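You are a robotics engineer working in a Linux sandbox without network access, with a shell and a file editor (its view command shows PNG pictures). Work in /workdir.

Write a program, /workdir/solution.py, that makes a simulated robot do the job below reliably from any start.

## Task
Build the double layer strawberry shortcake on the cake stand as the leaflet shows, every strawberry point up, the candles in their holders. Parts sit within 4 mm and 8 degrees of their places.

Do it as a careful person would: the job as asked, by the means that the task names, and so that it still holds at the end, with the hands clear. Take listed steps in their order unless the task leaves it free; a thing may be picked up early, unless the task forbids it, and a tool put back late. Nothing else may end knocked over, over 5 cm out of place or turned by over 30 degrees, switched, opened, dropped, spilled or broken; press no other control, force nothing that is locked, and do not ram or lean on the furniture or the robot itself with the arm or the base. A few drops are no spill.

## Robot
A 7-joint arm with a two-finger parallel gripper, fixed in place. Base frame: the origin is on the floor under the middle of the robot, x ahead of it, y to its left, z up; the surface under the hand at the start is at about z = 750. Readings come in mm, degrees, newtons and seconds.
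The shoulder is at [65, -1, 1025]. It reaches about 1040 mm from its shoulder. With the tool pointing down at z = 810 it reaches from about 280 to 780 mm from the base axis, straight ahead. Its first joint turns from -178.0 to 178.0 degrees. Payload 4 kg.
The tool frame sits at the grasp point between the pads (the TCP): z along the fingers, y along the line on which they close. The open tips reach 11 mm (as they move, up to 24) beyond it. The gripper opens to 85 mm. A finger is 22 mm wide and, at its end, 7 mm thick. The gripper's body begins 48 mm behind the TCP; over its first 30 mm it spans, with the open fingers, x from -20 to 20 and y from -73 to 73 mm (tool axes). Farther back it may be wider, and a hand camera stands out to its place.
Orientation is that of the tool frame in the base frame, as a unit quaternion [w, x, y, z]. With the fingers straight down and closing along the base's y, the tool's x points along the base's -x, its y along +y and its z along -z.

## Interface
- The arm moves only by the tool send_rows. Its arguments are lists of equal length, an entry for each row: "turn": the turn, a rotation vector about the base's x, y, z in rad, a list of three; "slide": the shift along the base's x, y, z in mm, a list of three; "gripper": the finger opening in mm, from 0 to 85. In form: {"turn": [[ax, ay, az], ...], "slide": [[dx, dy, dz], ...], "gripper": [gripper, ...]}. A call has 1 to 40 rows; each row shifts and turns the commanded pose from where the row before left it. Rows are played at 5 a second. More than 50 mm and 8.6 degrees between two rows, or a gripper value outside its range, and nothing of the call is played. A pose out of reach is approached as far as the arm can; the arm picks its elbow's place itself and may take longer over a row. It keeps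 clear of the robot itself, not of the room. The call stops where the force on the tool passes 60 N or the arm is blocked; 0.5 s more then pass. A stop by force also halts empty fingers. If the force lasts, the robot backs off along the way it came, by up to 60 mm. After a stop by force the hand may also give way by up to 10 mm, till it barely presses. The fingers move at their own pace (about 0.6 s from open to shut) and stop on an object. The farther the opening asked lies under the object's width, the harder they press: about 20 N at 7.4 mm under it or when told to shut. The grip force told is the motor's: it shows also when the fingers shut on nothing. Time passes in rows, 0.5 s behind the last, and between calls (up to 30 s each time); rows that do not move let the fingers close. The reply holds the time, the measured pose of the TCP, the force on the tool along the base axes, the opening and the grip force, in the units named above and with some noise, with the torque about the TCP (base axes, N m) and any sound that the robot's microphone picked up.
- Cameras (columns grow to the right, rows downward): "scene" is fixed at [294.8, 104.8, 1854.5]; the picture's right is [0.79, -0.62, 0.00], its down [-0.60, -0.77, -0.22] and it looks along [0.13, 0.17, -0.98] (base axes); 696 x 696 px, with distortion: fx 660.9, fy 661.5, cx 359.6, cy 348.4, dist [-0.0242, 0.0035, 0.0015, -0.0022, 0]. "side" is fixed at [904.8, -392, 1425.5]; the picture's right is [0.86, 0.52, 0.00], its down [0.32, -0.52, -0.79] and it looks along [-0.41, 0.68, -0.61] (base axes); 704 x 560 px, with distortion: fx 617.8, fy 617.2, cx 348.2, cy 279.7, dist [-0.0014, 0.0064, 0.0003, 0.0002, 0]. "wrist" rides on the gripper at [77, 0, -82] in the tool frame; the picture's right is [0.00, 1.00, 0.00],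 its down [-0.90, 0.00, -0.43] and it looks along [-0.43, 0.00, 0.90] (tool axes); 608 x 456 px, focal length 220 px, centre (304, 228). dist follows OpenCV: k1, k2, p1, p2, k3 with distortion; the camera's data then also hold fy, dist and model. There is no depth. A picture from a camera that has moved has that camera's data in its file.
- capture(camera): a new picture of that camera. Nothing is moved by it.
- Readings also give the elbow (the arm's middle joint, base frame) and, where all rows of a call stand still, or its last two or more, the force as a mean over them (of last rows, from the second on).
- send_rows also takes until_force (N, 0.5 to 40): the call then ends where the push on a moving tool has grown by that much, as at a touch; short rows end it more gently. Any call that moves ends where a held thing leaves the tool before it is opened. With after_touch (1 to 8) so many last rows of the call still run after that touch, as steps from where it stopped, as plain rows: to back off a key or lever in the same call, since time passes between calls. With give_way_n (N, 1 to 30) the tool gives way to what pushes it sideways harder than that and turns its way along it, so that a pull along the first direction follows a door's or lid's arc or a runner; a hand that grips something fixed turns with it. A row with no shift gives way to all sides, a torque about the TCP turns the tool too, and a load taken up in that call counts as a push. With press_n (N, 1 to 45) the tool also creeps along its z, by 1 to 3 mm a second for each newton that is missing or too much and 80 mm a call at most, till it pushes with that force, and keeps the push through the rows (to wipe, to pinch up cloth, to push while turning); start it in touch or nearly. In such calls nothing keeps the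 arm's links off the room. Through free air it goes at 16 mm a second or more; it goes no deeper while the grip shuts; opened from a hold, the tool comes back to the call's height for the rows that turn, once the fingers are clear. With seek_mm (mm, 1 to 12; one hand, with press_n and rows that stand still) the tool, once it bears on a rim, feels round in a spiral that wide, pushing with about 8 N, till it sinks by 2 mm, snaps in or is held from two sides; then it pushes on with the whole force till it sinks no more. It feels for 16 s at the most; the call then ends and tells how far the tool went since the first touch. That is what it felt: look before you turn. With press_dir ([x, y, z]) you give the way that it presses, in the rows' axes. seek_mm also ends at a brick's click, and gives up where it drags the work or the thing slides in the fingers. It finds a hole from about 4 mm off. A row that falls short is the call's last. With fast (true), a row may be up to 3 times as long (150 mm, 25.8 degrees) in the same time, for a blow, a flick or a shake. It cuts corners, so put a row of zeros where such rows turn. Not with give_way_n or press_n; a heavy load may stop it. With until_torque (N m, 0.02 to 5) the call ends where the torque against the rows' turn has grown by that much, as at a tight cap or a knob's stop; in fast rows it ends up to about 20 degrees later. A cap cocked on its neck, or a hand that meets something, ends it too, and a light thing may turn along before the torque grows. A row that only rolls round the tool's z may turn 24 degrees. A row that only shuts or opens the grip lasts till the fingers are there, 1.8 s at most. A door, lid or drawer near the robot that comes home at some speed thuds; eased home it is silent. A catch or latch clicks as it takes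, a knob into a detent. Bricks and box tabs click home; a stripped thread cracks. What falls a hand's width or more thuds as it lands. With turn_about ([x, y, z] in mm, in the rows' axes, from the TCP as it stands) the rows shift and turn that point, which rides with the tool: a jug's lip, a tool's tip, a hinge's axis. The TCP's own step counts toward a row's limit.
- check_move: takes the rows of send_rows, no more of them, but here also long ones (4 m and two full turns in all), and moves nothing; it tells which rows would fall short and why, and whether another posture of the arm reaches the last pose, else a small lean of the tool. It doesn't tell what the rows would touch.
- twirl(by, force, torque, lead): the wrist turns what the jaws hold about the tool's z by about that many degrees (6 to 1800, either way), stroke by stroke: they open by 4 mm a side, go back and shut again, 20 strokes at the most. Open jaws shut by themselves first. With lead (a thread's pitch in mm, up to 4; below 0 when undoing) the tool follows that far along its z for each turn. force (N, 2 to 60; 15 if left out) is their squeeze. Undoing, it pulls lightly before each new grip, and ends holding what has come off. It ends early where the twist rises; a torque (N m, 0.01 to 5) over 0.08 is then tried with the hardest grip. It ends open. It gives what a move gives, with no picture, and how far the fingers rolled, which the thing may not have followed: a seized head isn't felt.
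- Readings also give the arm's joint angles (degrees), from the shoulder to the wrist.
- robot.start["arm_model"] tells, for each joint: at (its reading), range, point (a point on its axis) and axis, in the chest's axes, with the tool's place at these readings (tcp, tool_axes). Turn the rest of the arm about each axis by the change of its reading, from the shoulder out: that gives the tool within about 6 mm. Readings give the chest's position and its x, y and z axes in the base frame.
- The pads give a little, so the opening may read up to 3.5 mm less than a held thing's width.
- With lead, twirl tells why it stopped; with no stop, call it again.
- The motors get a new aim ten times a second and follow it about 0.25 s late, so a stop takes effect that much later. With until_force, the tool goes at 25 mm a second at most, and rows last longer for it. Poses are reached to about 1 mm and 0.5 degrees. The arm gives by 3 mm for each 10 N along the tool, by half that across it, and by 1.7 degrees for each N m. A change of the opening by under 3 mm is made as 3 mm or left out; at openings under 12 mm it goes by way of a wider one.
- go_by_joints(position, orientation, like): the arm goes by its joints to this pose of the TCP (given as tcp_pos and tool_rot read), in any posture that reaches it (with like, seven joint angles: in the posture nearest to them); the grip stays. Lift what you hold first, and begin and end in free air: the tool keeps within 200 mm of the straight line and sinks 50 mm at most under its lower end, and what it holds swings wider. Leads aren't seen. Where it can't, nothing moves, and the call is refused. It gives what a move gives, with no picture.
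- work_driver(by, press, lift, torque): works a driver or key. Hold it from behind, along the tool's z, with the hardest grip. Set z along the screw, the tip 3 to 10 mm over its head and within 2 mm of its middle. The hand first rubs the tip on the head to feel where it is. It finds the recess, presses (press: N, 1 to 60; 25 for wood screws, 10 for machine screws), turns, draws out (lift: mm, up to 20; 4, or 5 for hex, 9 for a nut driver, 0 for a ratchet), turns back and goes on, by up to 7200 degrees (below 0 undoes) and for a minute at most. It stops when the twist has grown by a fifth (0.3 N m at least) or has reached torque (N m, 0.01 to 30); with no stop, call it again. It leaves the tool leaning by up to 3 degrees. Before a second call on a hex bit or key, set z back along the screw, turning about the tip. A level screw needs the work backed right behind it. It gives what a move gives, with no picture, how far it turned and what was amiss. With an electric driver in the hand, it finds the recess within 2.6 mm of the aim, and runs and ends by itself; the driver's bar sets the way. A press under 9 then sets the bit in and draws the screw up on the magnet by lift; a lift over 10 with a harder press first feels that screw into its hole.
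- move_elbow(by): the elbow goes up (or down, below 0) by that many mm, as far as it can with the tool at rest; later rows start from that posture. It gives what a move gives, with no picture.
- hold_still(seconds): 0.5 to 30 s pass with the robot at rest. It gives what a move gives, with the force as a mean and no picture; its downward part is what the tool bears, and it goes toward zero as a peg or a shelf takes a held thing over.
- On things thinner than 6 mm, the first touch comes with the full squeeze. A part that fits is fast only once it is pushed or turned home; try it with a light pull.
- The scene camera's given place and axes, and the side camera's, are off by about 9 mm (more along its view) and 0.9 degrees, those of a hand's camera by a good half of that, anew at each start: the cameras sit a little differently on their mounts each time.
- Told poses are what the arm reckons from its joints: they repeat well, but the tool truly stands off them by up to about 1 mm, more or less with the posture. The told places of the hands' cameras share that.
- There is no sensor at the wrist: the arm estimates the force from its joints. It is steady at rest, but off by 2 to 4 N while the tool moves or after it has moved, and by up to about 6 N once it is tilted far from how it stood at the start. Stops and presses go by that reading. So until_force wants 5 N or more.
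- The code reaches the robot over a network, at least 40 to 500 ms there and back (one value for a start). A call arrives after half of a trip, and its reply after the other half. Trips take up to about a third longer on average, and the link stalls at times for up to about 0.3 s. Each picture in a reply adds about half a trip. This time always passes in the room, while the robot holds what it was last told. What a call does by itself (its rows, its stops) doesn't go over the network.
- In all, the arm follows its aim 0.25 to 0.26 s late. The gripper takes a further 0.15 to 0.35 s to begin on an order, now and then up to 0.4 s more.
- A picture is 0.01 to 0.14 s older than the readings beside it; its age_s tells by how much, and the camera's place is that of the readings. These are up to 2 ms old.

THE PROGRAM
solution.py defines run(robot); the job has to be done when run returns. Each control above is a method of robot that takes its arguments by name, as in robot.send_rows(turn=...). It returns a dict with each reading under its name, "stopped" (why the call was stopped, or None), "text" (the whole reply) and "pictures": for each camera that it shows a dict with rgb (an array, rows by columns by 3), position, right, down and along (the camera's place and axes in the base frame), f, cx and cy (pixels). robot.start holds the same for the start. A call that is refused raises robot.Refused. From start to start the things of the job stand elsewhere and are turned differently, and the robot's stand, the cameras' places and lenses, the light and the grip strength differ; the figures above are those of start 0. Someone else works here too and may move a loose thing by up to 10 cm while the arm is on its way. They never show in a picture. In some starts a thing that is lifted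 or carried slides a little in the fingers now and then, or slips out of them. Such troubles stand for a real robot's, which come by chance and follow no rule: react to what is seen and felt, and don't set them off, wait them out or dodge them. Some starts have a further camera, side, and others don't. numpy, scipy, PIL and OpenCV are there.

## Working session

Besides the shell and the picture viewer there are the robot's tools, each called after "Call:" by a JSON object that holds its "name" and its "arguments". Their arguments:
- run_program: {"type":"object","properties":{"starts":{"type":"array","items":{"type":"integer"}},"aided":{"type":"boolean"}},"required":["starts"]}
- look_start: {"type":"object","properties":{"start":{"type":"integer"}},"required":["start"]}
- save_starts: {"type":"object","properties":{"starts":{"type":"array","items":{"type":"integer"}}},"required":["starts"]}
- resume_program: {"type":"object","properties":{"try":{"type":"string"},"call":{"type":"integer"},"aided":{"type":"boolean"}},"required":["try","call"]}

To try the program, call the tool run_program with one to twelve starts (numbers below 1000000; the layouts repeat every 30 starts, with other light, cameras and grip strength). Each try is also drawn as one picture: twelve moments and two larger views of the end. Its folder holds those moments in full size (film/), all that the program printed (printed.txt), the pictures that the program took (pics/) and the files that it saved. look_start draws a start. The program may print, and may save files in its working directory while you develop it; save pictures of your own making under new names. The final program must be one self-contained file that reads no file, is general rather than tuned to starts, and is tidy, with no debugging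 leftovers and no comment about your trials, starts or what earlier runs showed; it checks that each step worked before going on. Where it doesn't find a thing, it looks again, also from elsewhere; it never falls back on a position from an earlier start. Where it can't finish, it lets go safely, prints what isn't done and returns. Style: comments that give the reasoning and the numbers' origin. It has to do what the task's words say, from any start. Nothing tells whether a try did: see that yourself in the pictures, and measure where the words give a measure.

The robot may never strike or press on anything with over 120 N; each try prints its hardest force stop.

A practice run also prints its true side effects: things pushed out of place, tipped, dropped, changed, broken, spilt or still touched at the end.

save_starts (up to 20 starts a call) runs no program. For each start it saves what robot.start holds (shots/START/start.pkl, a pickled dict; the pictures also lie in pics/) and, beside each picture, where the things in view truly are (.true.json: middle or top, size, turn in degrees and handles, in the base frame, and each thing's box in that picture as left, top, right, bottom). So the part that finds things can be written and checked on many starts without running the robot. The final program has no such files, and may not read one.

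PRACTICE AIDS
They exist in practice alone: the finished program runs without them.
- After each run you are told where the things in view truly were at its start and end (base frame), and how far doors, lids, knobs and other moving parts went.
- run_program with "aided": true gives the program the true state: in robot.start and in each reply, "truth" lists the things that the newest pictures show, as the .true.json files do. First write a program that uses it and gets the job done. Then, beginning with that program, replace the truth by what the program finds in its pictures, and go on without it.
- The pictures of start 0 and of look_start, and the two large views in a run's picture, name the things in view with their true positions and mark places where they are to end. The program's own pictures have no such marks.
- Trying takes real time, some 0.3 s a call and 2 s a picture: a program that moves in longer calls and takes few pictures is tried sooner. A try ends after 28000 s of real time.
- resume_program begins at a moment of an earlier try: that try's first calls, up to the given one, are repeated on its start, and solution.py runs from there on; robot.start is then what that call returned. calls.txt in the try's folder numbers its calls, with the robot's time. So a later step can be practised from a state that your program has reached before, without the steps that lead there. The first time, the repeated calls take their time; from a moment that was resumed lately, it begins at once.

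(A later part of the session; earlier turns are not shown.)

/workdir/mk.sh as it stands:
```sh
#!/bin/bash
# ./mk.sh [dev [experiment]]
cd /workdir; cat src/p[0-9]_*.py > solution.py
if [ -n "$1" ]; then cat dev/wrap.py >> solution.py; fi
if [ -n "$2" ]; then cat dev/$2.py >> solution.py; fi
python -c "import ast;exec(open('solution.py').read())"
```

Call:
{"name": "run_program", "arguments": {"starts": [30,40,43,125], "aided": true}}

```text
start 30: the program ran to its end; ended at 130 s after 57 calls; force stops 0; side effects: none; picture: runs/076_start30/film.png
truly, at the start (base frame, mm): cake stand middle [547.0, 365.0, 777.0], turned -45.0 degrees; bottom sponge layer middle [363.0, 584.0, 825.0], turned -35.0 degrees; top sponge layer middle [767.0, 181.0, 816.0], turned -35.0 degrees; hulled strawberry middle [298.0, 349.0, 777.0], turned -45.0 degrees; hulled strawberry middle [319.0, 421.0, 777.0], turned 2.0 degrees; hulled strawberry middle [244.0, 397.0, 777.0], turned 49.0 degrees; hulled strawberry middle [268.0, 471.0, 777.0], turned 96.0 degrees; hulled strawberry middle [197.0, 451.0, 777.0], turned 143.0 degrees; hulled strawberry middle [212.0, 518.0, 777.0], turned -170.0 degrees; hulled strawberry middle [148.0, 504.0, 777.0], turned -123.0 degrees; hulled strawberry middle [530.0, 114.0, 777.0], turned -76.0 degrees; hulled strawberry middle [600.0, 133.0, 777.0], turned -29.0 degrees; hulled strawberry middle [585.0, 67.0, 777.0], turned 18.0 degrees; hulled strawberry middle [650.0, 81.0, 777.0], turned 65.0 degrees; hulled strawberry middle [633.0, 14.0, 777.0], turned 112.0 degrees; hulled strawberry middle [705.0, 34.0, 777.0], turned 159.0 degrees
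truly, at the end (base frame, mm): cake stand middle [547.0, 365.0, 777.0], turned -45.0 degrees; bottom sponge layer middle [540.0, 362.0, 822.0], turned -39.0 degrees; top sponge layer middle [767.0, 181.0, 816.0], turned -35.0 degrees; hulled strawberry middle [298.0, 349.0, 777.0], turned -45.0 degrees; hulled strawberry middle [319.0, 421.0, 777.0], turned 2.0 degrees; hulled strawberry middle [244.0, 397.0, 777.0], turned 49.0 degrees; hulled strawberry middle [268.0, 471.0, 777.0], turned 96.0 degrees; hulled strawberry middle [197.0, 451.0, 777.0], turned 143.0 degrees; hulled strawberry middle [213.0, 518.0, 777.0], turned -170.0 degrees; hulled strawberry middle [148.0, 504.0, 777.0], turned -123.0 degrees; hulled strawberry middle [530.0, 114.0, 777.0], turned -76.0 degrees; hulled strawberry middle [600.0, 133.0, 777.0], turned -29.0 degrees; hulled strawberry middle [585.0, 67.0, 777.0], turned 18.0 degrees; hulled strawberry middle [650.0, 81.0, 777.0], turned 65.0 degrees; hulled strawberry middle [633.0, 14.0, 777.0], turned 112.0 degrees; hulled strawberry middle [705.0, 34.0, 777.0], turned 159.0 degrees

start 40: the program ran to its end; ended at 154 s after 61 calls; force stops 0; side effects: none; picture: runs/076_start40/film.png
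truly, at the start (base frame, mm): cake stand middle [556.0, 353.0, 777.0], turned -45.0 degrees; bottom sponge layer middle [372.0, 572.0, 825.0], turned -35.0 degrees; top sponge layer middle [775.0, 170.0, 816.0], turned -35.0 degrees; hulled strawberry middle [306.0, 337.0, 777.0], turned -45.0 degrees; hulled strawberry middle [327.0, 409.0, 777.0], turned 2.0 degrees; hulled strawberry middle [252.0, 385.0, 777.0], turned 49.0 degrees; hulled strawberry middle [276.0, 459.0, 777.0], turned 96.0 degrees; hulled strawberry middle [205.0, 439.0, 777.0], turned 143.0 degrees; hulled strawberry middle [221.0, 506.0, 777.0], turned -170.0 degrees; hulled strawberry middle [156.0, 492.0, 777.0], turned -123.0 degrees; hulled strawberry middle [539.0, 103.0, 777.0], turned -76.0 degrees; hulled strawberry middle [609.0, 122.0, 777.0], turned -29.0 degrees; hulled strawberry middle [594.0, 56.0, 777.0], turned 18.0 degrees; hulled strawberry middle [659.0, 70.0, 777.0], turned 65.0 degrees; hulled strawberry middle [643.0, 3.0, 777.0], turned 112.0 degrees; hulled strawberry middle [714.0, 23.0, 777.0], turned 159.0 degrees
truly, at the end (base frame, mm): cake stand middle [582.0, 301.0, 777.0], turned -45.0 degrees; bottom sponge layer middle [573.0, 299.0, 822.0], turned -37.0 degrees; top sponge layer middle [775.0, 170.0, 816.0], turned -35.0 degrees; hulled strawberry middle [306.0, 337.0, 777.0], turned -45.0 degrees; hulled strawberry middle [327.0, 409.0, 777.0], turned 2.0 degrees; hulled strawberry middle [253.0, 385.0, 777.0], turned 49.0 degrees; hulled strawberry middle [276.0, 459.0, 777.0], turned 96.0 degrees; hulled strawberry middle [205.0, 439.0, 777.0], turned 143.0 degrees; hulled strawberry middle [221.0, 506.0, 777.0], turned -170.0 degrees; hulled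 strawberry middle [156.0, 492.0, 777.0], turned -123.0 degrees; hulled strawberry middle [539.0, 103.0, 777.0], turned -76.0 degrees; hulled strawberry middle [609.0, 122.0, 777.0], turned -29.0 degrees; hulled strawberry middle [594.0, 56.0, 777.0], turned 18.0 degrees; hulled strawberry middle [659.0, 70.0, 777.0], turned 65.0 degrees; hulled strawberry middle [643.0, 3.0, 777.0], turned 112.0 degrees; hulled strawberry middle [714.0, 23.0, 777.0], turned 159.0 degrees

start 43: the program ran to its end; ended at 143 s after 57 calls; force stops 0; side effects: none; picture: runs/076_start43/film.png
truly, at the start (base frame, mm): cake stand middle [547.0, 365.0, 777.0], turned -45.0 degrees; bottom sponge layer middle [363.0, 584.0, 825.0], turned -35.0 degrees; top sponge layer middle [767.0, 181.0, 816.0], turned -35.0 degrees; hulled strawberry middle [298.0, 349.0, 777.0], turned -45.0 degrees; hulled strawberry middle [319.0, 421.0, 777.0], turned 2.0 degrees; hulled strawberry middle [244.0, 397.0, 777.0], turned 49.0 degrees; hulled strawberry middle [268.0, 471.0, 777.0], turned 96.0 degrees; hulled strawberry middle [197.0, 451.0, 777.0], turned 143.0 degrees; hulled strawberry middle [212.0, 518.0, 777.0], turned -170.0 degrees; hulled strawberry middle [148.0, 504.0, 777.0], turned -123.0 degrees; hulled strawberry middle [530.0, 114.0, 777.0], turned -76.0 degrees; hulled strawberry middle [600.0, 133.0, 777.0], turned -29.0 degrees; hulled strawberry middle [585.0, 67.0, 777.0], turned 18.0 degrees; hulled strawberry middle [650.0, 81.0, 777.0], turned 65.0 degrees; hulled strawberry middle [633.0, 14.0, 777.0], turned 112.0 degrees; hulled strawberry middle [705.0, 34.0, 777.0], turned 159.0 degrees
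truly, at the end (base frame, mm): cake stand middle [547.0, 365.0, 777.0], turned -45.0 degrees; bottom sponge layer middle [539.0, 362.0, 822.0], turned -39.0 degrees; top sponge layer middle [767.0, 181.0, 816.0], turned -35.0 degrees; hulled strawberry middle [298.0, 349.0, 777.0], turned -45.0 degrees; hulled strawberry middle [319.0, 421.0, 777.0], turned 2.0 degrees; hulled strawberry middle [244.0, 397.0, 777.0], turned 49.0 degrees; hulled strawberry middle [268.0, 471.0, 777.0], turned 96.0 degrees; hulled strawberry middle [197.0, 451.0, 777.0], turned 143.0 degrees; hulled strawberry middle [213.0, 518.0, 777.0], turned -170.0 degrees; hulled strawberry middle [148.0, 504.0, 777.0], turned -123.0 degrees; hulled strawberry middle [530.0, 114.0, 777.0], turned -76.0 degrees; hulled strawberry middle [600.0, 133.0, 777.0], turned -29.0 degrees; hulled strawberry middle [585.0, 67.0, 777.0], turned 18.0 degrees; hulled strawberry middle [650.0, 81.0, 777.0], turned 65.0 degrees; hulled strawberry middle [633.0, 14.0, 777.0], turned 112.0 degrees; hulled strawberry middle [705.0, 34.0, 777.0], turned 159.0 degrees

start 125: the program ran to its end; ended at 142 s after 57 calls; force stops 0; side effects: none; picture: runs/076_start125/film.png
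truly, at the start (base frame, mm): cake stand middle [539.0, 379.0, 777.0], turned -45.0 degrees; bottom sponge layer middle [355.0, 598.0, 825.0], turned -35.0 degrees; top sponge layer middle [758.0, 195.0, 816.0], turned -35.0 degrees; hulled strawberry middle [289.0, 363.0, 777.0], turned -45.0 degrees; hulled strawberry middle [311.0, 435.0, 777.0], turned 2.0 degrees; hulled strawberry middle [236.0, 411.0, 777.0], turned 49.0 degrees; hulled strawberry middle [259.0, 485.0, 777.0], turned 96.0 degrees; hulled strawberry middle [188.0, 465.0, 777.0], turned 143.0 degrees; hulled strawberry middle [204.0, 532.0, 777.0], turned -170.0 degrees; hulled strawberry middle [139.0, 518.0, 777.0], turned -123.0 degrees; hulled strawberry middle [521.0, 128.0, 777.0], turned -76.0 degrees; hulled strawberry middle [591.0, 147.0, 777.0], turned -29.0 degrees; hulled strawberry middle [576.0, 81.0, 777.0], turned 18.0 degrees; hulled strawberry middle [641.0, 95.0, 777.0], turned 65.0 degrees; hulled strawberry middle [625.0, 28.0, 777.0], turned 112.0 degrees; hulled strawberry middle [696.0, 48.0, 777.0], turned 159.0 degrees
truly, at the end (base frame, mm): cake stand middle [539.0, 379.0, 777.0], turned -45.0 degrees; bottom sponge layer middle [533.0, 376.0, 821.0], turned -40.0 degrees; top sponge layer middle [758.0, 195.0, 816.0], turned -35.0 degrees; hulled strawberry middle [289.0, 363.0, 777.0], turned -45.0 degrees; hulled strawberry middle [311.0, 435.0, 777.0], turned 2.0 degrees; hulled strawberry middle [236.0, 411.0, 777.0], turned 49.0 degrees; hulled strawberry middle [259.0, 485.0, 777.0], turned 96.0 degrees; hulled strawberry middle [188.0, 465.0, 777.0], turned 143.0 degrees; hulled strawberry middle [204.0, 532.0, 777.0], turned -170.0 degrees; hulled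 strawberry middle [140.0, 518.0, 777.0], turned -123.0 degrees; hulled strawberry middle [521.0, 128.0, 777.0], turned -76.0 degrees; hulled strawberry middle [591.0, 147.0, 777.0], turned -29.0 degrees; hulled strawberry middle [576.0, 81.0, 777.0], turned 18.0 degrees; hulled strawberry middle [641.0, 95.0, 777.0], turned 65.0 degrees; hulled strawberry middle [625.0, 28.0, 777.0], turned 112.0 degrees; hulled strawberry middle [696.0, 48.0, 777.0], turned 159.0 degrees
```

```bash
cd /workdir && grep trial runs/076_*/log.txt | cut -c6-; sed -i 's/^RADIAL=0/RADIAL=90/' dev/g15.py; ./mk.sh dev g15
```

```text
076_start125/log.txt:trial  t0 20.2/6.9 [z825 ti0 y-0] t2 20.2/7.6 [z828 ti2 y-1] t6 20.2/6.3 [z829 ti3 y-0] t10 20.2/6.6 [z829 ti2 y-1] t14 20.2/5.7 [z829 ti2 y1] t17 20.2/6.6 [z829 ti2 y0] t21 20.2/6.5 [z829 ti2 y2] t25 20.2/6.8 [z829 ti1 y4] t29 20.2/7.0 [z827 ti3 y5] t32 20.2/6.1 [z826 ti3 y5] t35 20.2/6.5 [z821 ti0 y5] sq 2.9 off [-6.2 -2.4  0. ] 5.0
076_start30/log.txt:trial  t0 20.8/7.7 [z825 ti0 y-0] t2 20.5/7.0 [z829 ti3 y-0] t5 20.5/6.6 [z829 ti3 y0] t8 20.5/6.6 [z829 ti2 y1] t12 20.5/7.2 [z829 ti2 y1] t15 20.5/6.4 [z829 ti2 y1] t19 20.5/6.2 [z829 ti2 y3] t22 20.5/6.3 [z829 ti1 y5] t25 20.5/6.0 [z826 ti2 y6] t28 20.5/6.2 [z826 ti3 y6] t30 20.5/5.8 [z821 ti0 y6] sq 0.9 off [-7.7 -2.5  0. ] 6.3
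076_start40/log.txt:trial  t0 20.3/8.7 [z825 ti0 y-0] t2 20.0/7.6 [z829 ti3 y-0] t6 20.0/7.1 [z829 ti3 y0] t10 20.0/6.6 [z829 ti2 y-0] t14 20.0/6.9 [z830 ti3 y0] t19 20.0/6.1 [z829 ti2 y-1] t22 20.0/6.6 [z823 ti7 y1] t26 20.0/5.6 [z828 ti1 y4] t30 20.0/5.5 [z829 ti1 y6] t35 19.5/5.9 [z829 ti1 y7] t39 19.5/5.8 [z826 ti2 y7] t41 19.5/5.6 [z825 ti2 y8] t43 19.5/5.7 [z821 ti1 y8] sq 3.8 off [-10.3  -2.5   0. ] 7.5
076_start43/log.txt:trial  t0 20.5/6.3 [z825 ti0 y-0] t2 20.5/6.4 [z828 ti2 y-0] t6 20.5/6.0 [z829 ti3 y1] t10 20.5/5.8 [z829 ti2 y0] t14 20.5/6.0 [z829 ti2 y1] t18 20.5/6.2 [z829 ti2 y1] t22 20.5/6.3 [z829 ti2 y3] t26 20.5/5.8 [z829 ti1 y5] t29 20.5/5.6 [z828 ti2 y6] t33 20.5/5.8 [z826 ti3 y7] t35 20.5/5.5 [z822 ti0 y6] sq 1.5 off [-8.1 -2.9  0. ] 6.4
```

Call:
{"name": "run_program", "arguments": {"starts": [30,40,43,125], "aided": true}}

```text
start 30: the program ran to its end; ended at 125 s after 57 calls; force stops 0; side effects: none; picture: runs/077_start30/film.png
truly, at the start (base frame, mm): cake stand middle [547.0, 365.0, 777.0], turned -45.0 degrees; bottom sponge layer middle [363.0, 584.0, 825.0], turned -35.0 degrees; top sponge layer middle [767.0, 181.0, 816.0], turned -35.0 degrees; hulled strawberry middle [298.0, 349.0, 777.0], turned -45.0 degrees; hulled strawberry middle [319.0, 421.0, 777.0], turned 2.0 degrees; hulled strawberry middle [244.0, 397.0, 777.0], turned 49.0 degrees; hulled strawberry middle [268.0, 471.0, 777.0], turned 96.0 degrees; hulled strawberry middle [197.0, 451.0, 777.0], turned 143.0 degrees; hulled strawberry middle [212.0, 518.0, 777.0], turned -170.0 degrees; hulled strawberry middle [148.0, 504.0, 777.0], turned -123.0 degrees; hulled strawberry middle [530.0, 114.0, 777.0], turned -76.0 degrees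; hulled strawberry middle [600.0, 133.0, 777.0], turned -29.0 degrees; hulled strawberry middle [585.0, 67.0, 777.0], turned 18.0 degrees; hulled strawberry middle [650.0, 81.0, 777.0], turned 65.0 degrees; hulled strawberry middle [633.0, 14.0, 777.0], turned 112.0 degrees; hulled strawberry middle [705.0, 34.0, 777.0], turned 159.0 degrees
truly, at the end (base frame, mm): cake stand middle [547.0, 365.0, 777.0], turned -45.0 degrees; bottom sponge layer middle [535.0, 360.0, 824.0], turned -35.0 degrees; top sponge layer middle [767.0, 181.0, 816.0], turned -35.0 degrees; hulled strawberry middle [298.0, 349.0, 777.0], turned -45.0 degrees; hulled strawberry middle [319.0, 421.0, 777.0], turned 2.0 degrees; hulled strawberry middle [244.0, 397.0, 777.0], turned 49.0 degrees; hulled strawberry middle [268.0, 471.0, 777.0], turned 96.0 degrees; hulled strawberry middle [197.0, 451.0, 777.0], turned 143.0 degrees; hulled strawberry middle [213.0, 518.0, 777.0], turned -170.0 degrees; hulled strawberry middle [148.0, 504.0, 777.0], turned -123.0 degrees; hulled strawberry middle [530.0, 114.0, 777.0], turned -76.0 degrees; hulled strawberry middle [600.0, 133.0, 777.0], turned -29.0 degrees; hulled strawberry middle [585.0, 67.0, 777.0], turned 18.0 degrees; hulled strawberry middle [650.0, 81.0, 777.0], turned 65.0 degrees; hulled strawberry middle [633.0, 14.0, 777.0], turned 112.0 degrees; hulled strawberry middle [705.0, 34.0, 777.0], turned 159.0 degrees

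start 40: the program ran to its end; ended at 151 s after 63 calls; force stops 0; side effects: cake lower broken; picture: runs/077_start40/film.png
truly, at the start (base frame, mm): cake stand middle [556.0, 353.0, 777.0], turned -45.0 degrees; bottom sponge layer middle [372.0, 572.0, 825.0], turned -35.0 degrees; top sponge layer middle [775.0, 170.0, 816.0], turned -35.0 degrees; hulled strawberry middle [306.0, 337.0, 777.0], turned -45.0 degrees; hulled strawberry middle [327.0, 409.0, 777.0], turned 2.0 degrees; hulled strawberry middle [252.0, 385.0, 777.0], turned 49.0 degrees; hulled strawberry middle [276.0, 459.0, 777.0], turned 96.0 degrees; hulled strawberry middle [205.0, 439.0, 777.0], turned 143.0 degrees; hulled strawberry middle [221.0, 506.0, 777.0], turned -170.0 degrees; hulled strawberry middle [156.0, 492.0, 777.0], turned -123.0 degrees; hulled strawberry middle [539.0, 103.0, 777.0], turned -76.0 degrees; hulled strawberry middle [609.0, 122.0, 777.0], turned -29.0 degrees; hulled strawberry middle [594.0, 56.0, 777.0], turned 18.0 degrees; hulled strawberry middle [659.0, 70.0, 777.0], turned 65.0 degrees; hulled strawberry middle [643.0, 3.0, 777.0], turned 112.0 degrees; hulled strawberry middle [714.0, 23.0, 777.0], turned 159.0 degrees
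truly, at the end (base frame, mm): cake stand middle [556.0, 353.0, 777.0], turned -45.0 degrees; bottom sponge layer middle [555.0, 347.0, 822.0], turned -42.0 degrees; top sponge layer middle [776.0, 170.0, 816.0], turned -35.0 degrees; hulled strawberry middle [306.0, 336.0, 777.0], turned -45.0 degrees; hulled strawberry middle [327.0, 409.0, 777.0], turned 2.0 degrees; hulled strawberry middle [253.0, 384.0, 777.0], turned 49.0 degrees; hulled strawberry middle [276.0, 459.0, 777.0], turned 96.0 degrees; hulled strawberry middle [205.0, 439.0, 777.0], turned 143.0 degrees; hulled strawberry middle [221.0, 506.0, 777.0], turned -170.0 degrees; hulled strawberry middle [156.0, 492.0, 777.0], turned -123.0 degrees; hulled strawberry middle [539.0, 103.0, 777.0], turned -76.0 degrees; hulled strawberry middle [609.0, 122.0, 777.0], turned -29.0 degrees; hulled strawberry middle [594.0, 56.0, 777.0], turned 18.0 degrees; hulled strawberry middle [659.0, 70.0, 777.0], turned 65.0 degrees; hulled strawberry middle [643.0, 2.0, 777.0], turned 112.0 degrees; hulled strawberry middle [714.0, 23.0, 777.0], turned 159.0 degrees

start 43: the program crashed; ended at 139 s after 55 calls; force stops 0; side effects: none; picture: runs/077_start43/film.png
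truly, at the start (base frame, mm): cake stand middle [547.0, 365.0, 777.0], turned -45.0 degrees; bottom sponge layer middle [363.0, 584.0, 825.0], turned -35.0 degrees; top sponge layer middle [767.0, 181.0, 816.0], turned -35.0 degrees; hulled strawberry middle [298.0, 349.0, 777.0], turned -45.0 degrees; hulled strawberry middle [319.0, 421.0, 777.0], turned 2.0 degrees; hulled strawberry middle [244.0, 397.0, 777.0], turned 49.0 degrees; hulled strawberry middle [268.0, 471.0, 777.0], turned 96.0 degrees; hulled strawberry middle [197.0, 451.0, 777.0], turned 143.0 degrees; hulled strawberry middle [212.0, 518.0, 777.0], turned -170.0 degrees; hulled strawberry middle [148.0, 504.0, 777.0], turned -123.0 degrees; hulled strawberry middle [530.0, 114.0, 777.0], turned -76.0 degrees; hulled strawberry middle [600.0, 133.0, 777.0], turned -29.0 degrees; hulled strawberry middle [585.0, 67.0, 777.0], turned 18.0 degrees; hulled strawberry middle [650.0, 81.0, 777.0], turned 65.0 degrees; hulled strawberry middle [633.0, 14.0, 777.0], turned 112.0 degrees; hulled strawberry middle [705.0, 34.0, 777.0], turned 159.0 degrees
truly, at the end (base frame, mm): cake stand middle [548.0, 365.0, 777.0], turned -45.0 degrees; bottom sponge layer middle [547.0, 358.0, 822.0], turned -42.0 degrees; top sponge layer middle [767.0, 181.0, 816.0], turned -35.0 degrees; hulled strawberry middle [298.0, 349.0, 777.0], turned -45.0 degrees; hulled strawberry middle [319.0, 421.0, 777.0], turned 2.0 degrees; hulled strawberry middle [244.0, 397.0, 777.0], turned 49.0 degrees; hulled strawberry middle [268.0, 471.0, 777.0], turned 96.0 degrees; hulled strawberry middle [197.0, 451.0, 777.0], turned 143.0 degrees; hulled strawberry middle [213.0, 518.0, 777.0], turned -170.0 degrees; hulled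 strawberry middle [148.0, 504.0, 777.0], turned -123.0 degrees; hulled strawberry middle [530.0, 114.0, 777.0], turned -76.0 degrees; hulled strawberry middle [600.0, 133.0, 777.0], turned -29.0 degrees; hulled strawberry middle [585.0, 67.0, 777.0], turned 18.0 degrees; hulled strawberry middle [650.0, 81.0, 777.0], turned 65.0 degrees; hulled strawberry middle [633.0, 14.0, 777.0], turned 112.0 degrees; hulled strawberry middle [705.0, 34.0, 777.0], turned 159.0 degrees
Traceback (most recent call last):
  File "solution.py", line 1585, in run
    try: (globals().get('experiment') or _run)(PROXY)
         ~~~~~~~~~~~~~~~~~~~~~~~~~~~~~~~~~~~~~^^^^^^^
  File "solution.py", line 1617, in experiment
    hand.release(40); hand.rise(45)
                      ~~~~~~~~~^^^^
  File "solution.py", line 640, in rise
    self.move(shifted(self.pose, by * UP), speed)
    ~~~~~~~~~^^^^^^^^^^^^^^^^^^^^^^^^^^^^^^^^^^^^
  File "solution.py", line 637, in move
    return self.follow(line(self.pose, pose, speed), **options)
           ~~~~~~~~~~~^^^^^^^^^^^^^^^^^^^^^^^^^^^^^^^^^^^^^^^^^
  File "solution.py", line 633, in follow
    raise Trouble('a place is out of reach')
<run_path>.Trouble: a place is out of reach

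start 125: the program ran to its end; ended at 137 s after 57 calls; force stops 0; side effects: none; picture: runs/077_start125/film.png
truly, at the start (base frame, mm): cake stand middle [539.0, 379.0, 777.0], turned -45.0 degrees; bottom sponge layer middle [355.0, 598.0, 825.0], turned -35.0 degrees; top sponge layer middle [758.0, 195.0, 816.0], turned -35.0 degrees; hulled strawberry middle [289.0, 363.0, 777.0], turned -45.0 degrees; hulled strawberry middle [311.0, 435.0, 777.0], turned 2.0 degrees; hulled strawberry middle [236.0, 411.0, 777.0], turned 49.0 degrees; hulled strawberry middle [259.0, 485.0, 777.0], turned 96.0 degrees; hulled strawberry middle [188.0, 465.0, 777.0], turned 143.0 degrees; hulled strawberry middle [204.0, 532.0, 777.0], turned -170.0 degrees; hulled strawberry middle [139.0, 518.0, 777.0], turned -123.0 degrees; hulled strawberry middle [521.0, 128.0, 777.0], turned -76.0 degrees; hulled strawberry middle [591.0, 147.0, 777.0], turned -29.0 degrees; hulled strawberry middle [576.0, 81.0, 777.0], turned 18.0 degrees; hulled strawberry middle [641.0, 95.0, 777.0], turned 65.0 degrees; hulled strawberry middle [625.0, 28.0, 777.0], turned 112.0 degrees; hulled strawberry middle [696.0, 48.0, 777.0], turned 159.0 degrees
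truly, at the end (base frame, mm): cake stand middle [539.0, 379.0, 777.0], turned -45.0 degrees; bottom sponge layer middle [536.0, 374.0, 822.0], turned -42.0 degrees; top sponge layer middle [758.0, 195.0, 816.0], turned -35.0 degrees; hulled strawberry middle [289.0, 363.0, 777.0], turned -45.0 degrees; hulled strawberry middle [311.0, 435.0, 777.0], turned 2.0 degrees; hulled strawberry middle [236.0, 411.0, 777.0], turned 49.0 degrees; hulled strawberry middle [259.0, 485.0, 777.0], turned 96.0 degrees; hulled strawberry middle [188.0, 465.0, 777.0], turned 143.0 degrees; hulled strawberry middle [204.0, 532.0, 777.0], turned -170.0 degrees; hulled strawberry middle [140.0, 518.0, 777.0], turned -123.0 degrees; hulled strawberry middle [521.0, 128.0, 777.0], turned -76.0 degrees; hulled strawberry middle [591.0, 147.0, 777.0], turned -29.0 degrees; hulled strawberry middle [576.0, 81.0, 777.0], turned 18.0 degrees; hulled strawberry middle [641.0, 95.0, 777.0], turned 65.0 degrees; hulled strawberry middle [625.0, 28.0, 777.0], turned 112.0 degrees; hulled strawberry middle [696.0, 48.0, 777.0], turned 159.0 degrees
```

```bash
cd /workdir && grep trial runs/077_*/log.txt | cut -c6-
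```

```text
077_start125/log.txt:trial  t0 20.5/9.9 [z826 ti1 y-0] t2 19.4/7.8 [z827 ti1 y-1] t6 20.2/5.3 [z828 ti1 y-1] t10 20.2/4.8 [z827 ti1 y-0] t14 20.2/3.7 [z827 ti1 y0] t18 20.2/5.8 [z829 ti1 y-0] t22 20.2/5.5 [z830 ti5 y6] t24 20.2/5.7STOP [z828 ti5 y6] t28 19.4/5.0 [z823 ti1 y5] t30 21.2/7.8STOP [z822 ti0 y4] t32 20.9/9.7 [z823 ti3 y4] sq 2.7 off [-2.4 -5.   0. ] 3.2
077_start30/log.txt:trial  t0 20.5/9.5 [z826 ti0 y-0] t2 20.1/7.9 [z828 ti2 y-0] t5 20.5/6.5 [z829 ti3 y-1] t8 20.5/6.0 [z828 ti2 y1] t12 20.1/5.3 [z828 ti2 y0] t15 20.5/5.8 [z828 ti2 y3] t18 20.5/5.5 [z829 ti2 y8] t22 20.1/4.6 [z826 ti3 y9] t24 20.1/4.9STOP [z826 ti2 y9] t26 20.1/3.9 [z827 ti3 y10] t28 21.1/8.6 [z829 ti5 y10] sq 3.8 off [-10.  -7.   0.] 9.8
077_start40/log.txt:trial  t0 20.3/10.6 [z826 ti1 y-0] t2 20.0/6.9 [z827 ti2 y-1] t6 20.0/6.6 [z828 ti2 y-1] t10 19.5/6.3 [z828 ti1 y-1] t14 19.5/5.8 [z827 ti1 y1] t17 23.7/3.6STOP [z826 ti3 y2] t21 19.5/5.3STOP [z828 ti1 y5] t25 19.2/3.7 [z826 ti3 y6] t29 19.5/4.8 [z824 ti1 y6] t32 19.2/4.0 [z823 ti1 y4] t35 20.3/7.8 [z823 ti2 y3] sq 1.3 off [ 0.4 -5.7  0. ] 1.8
```

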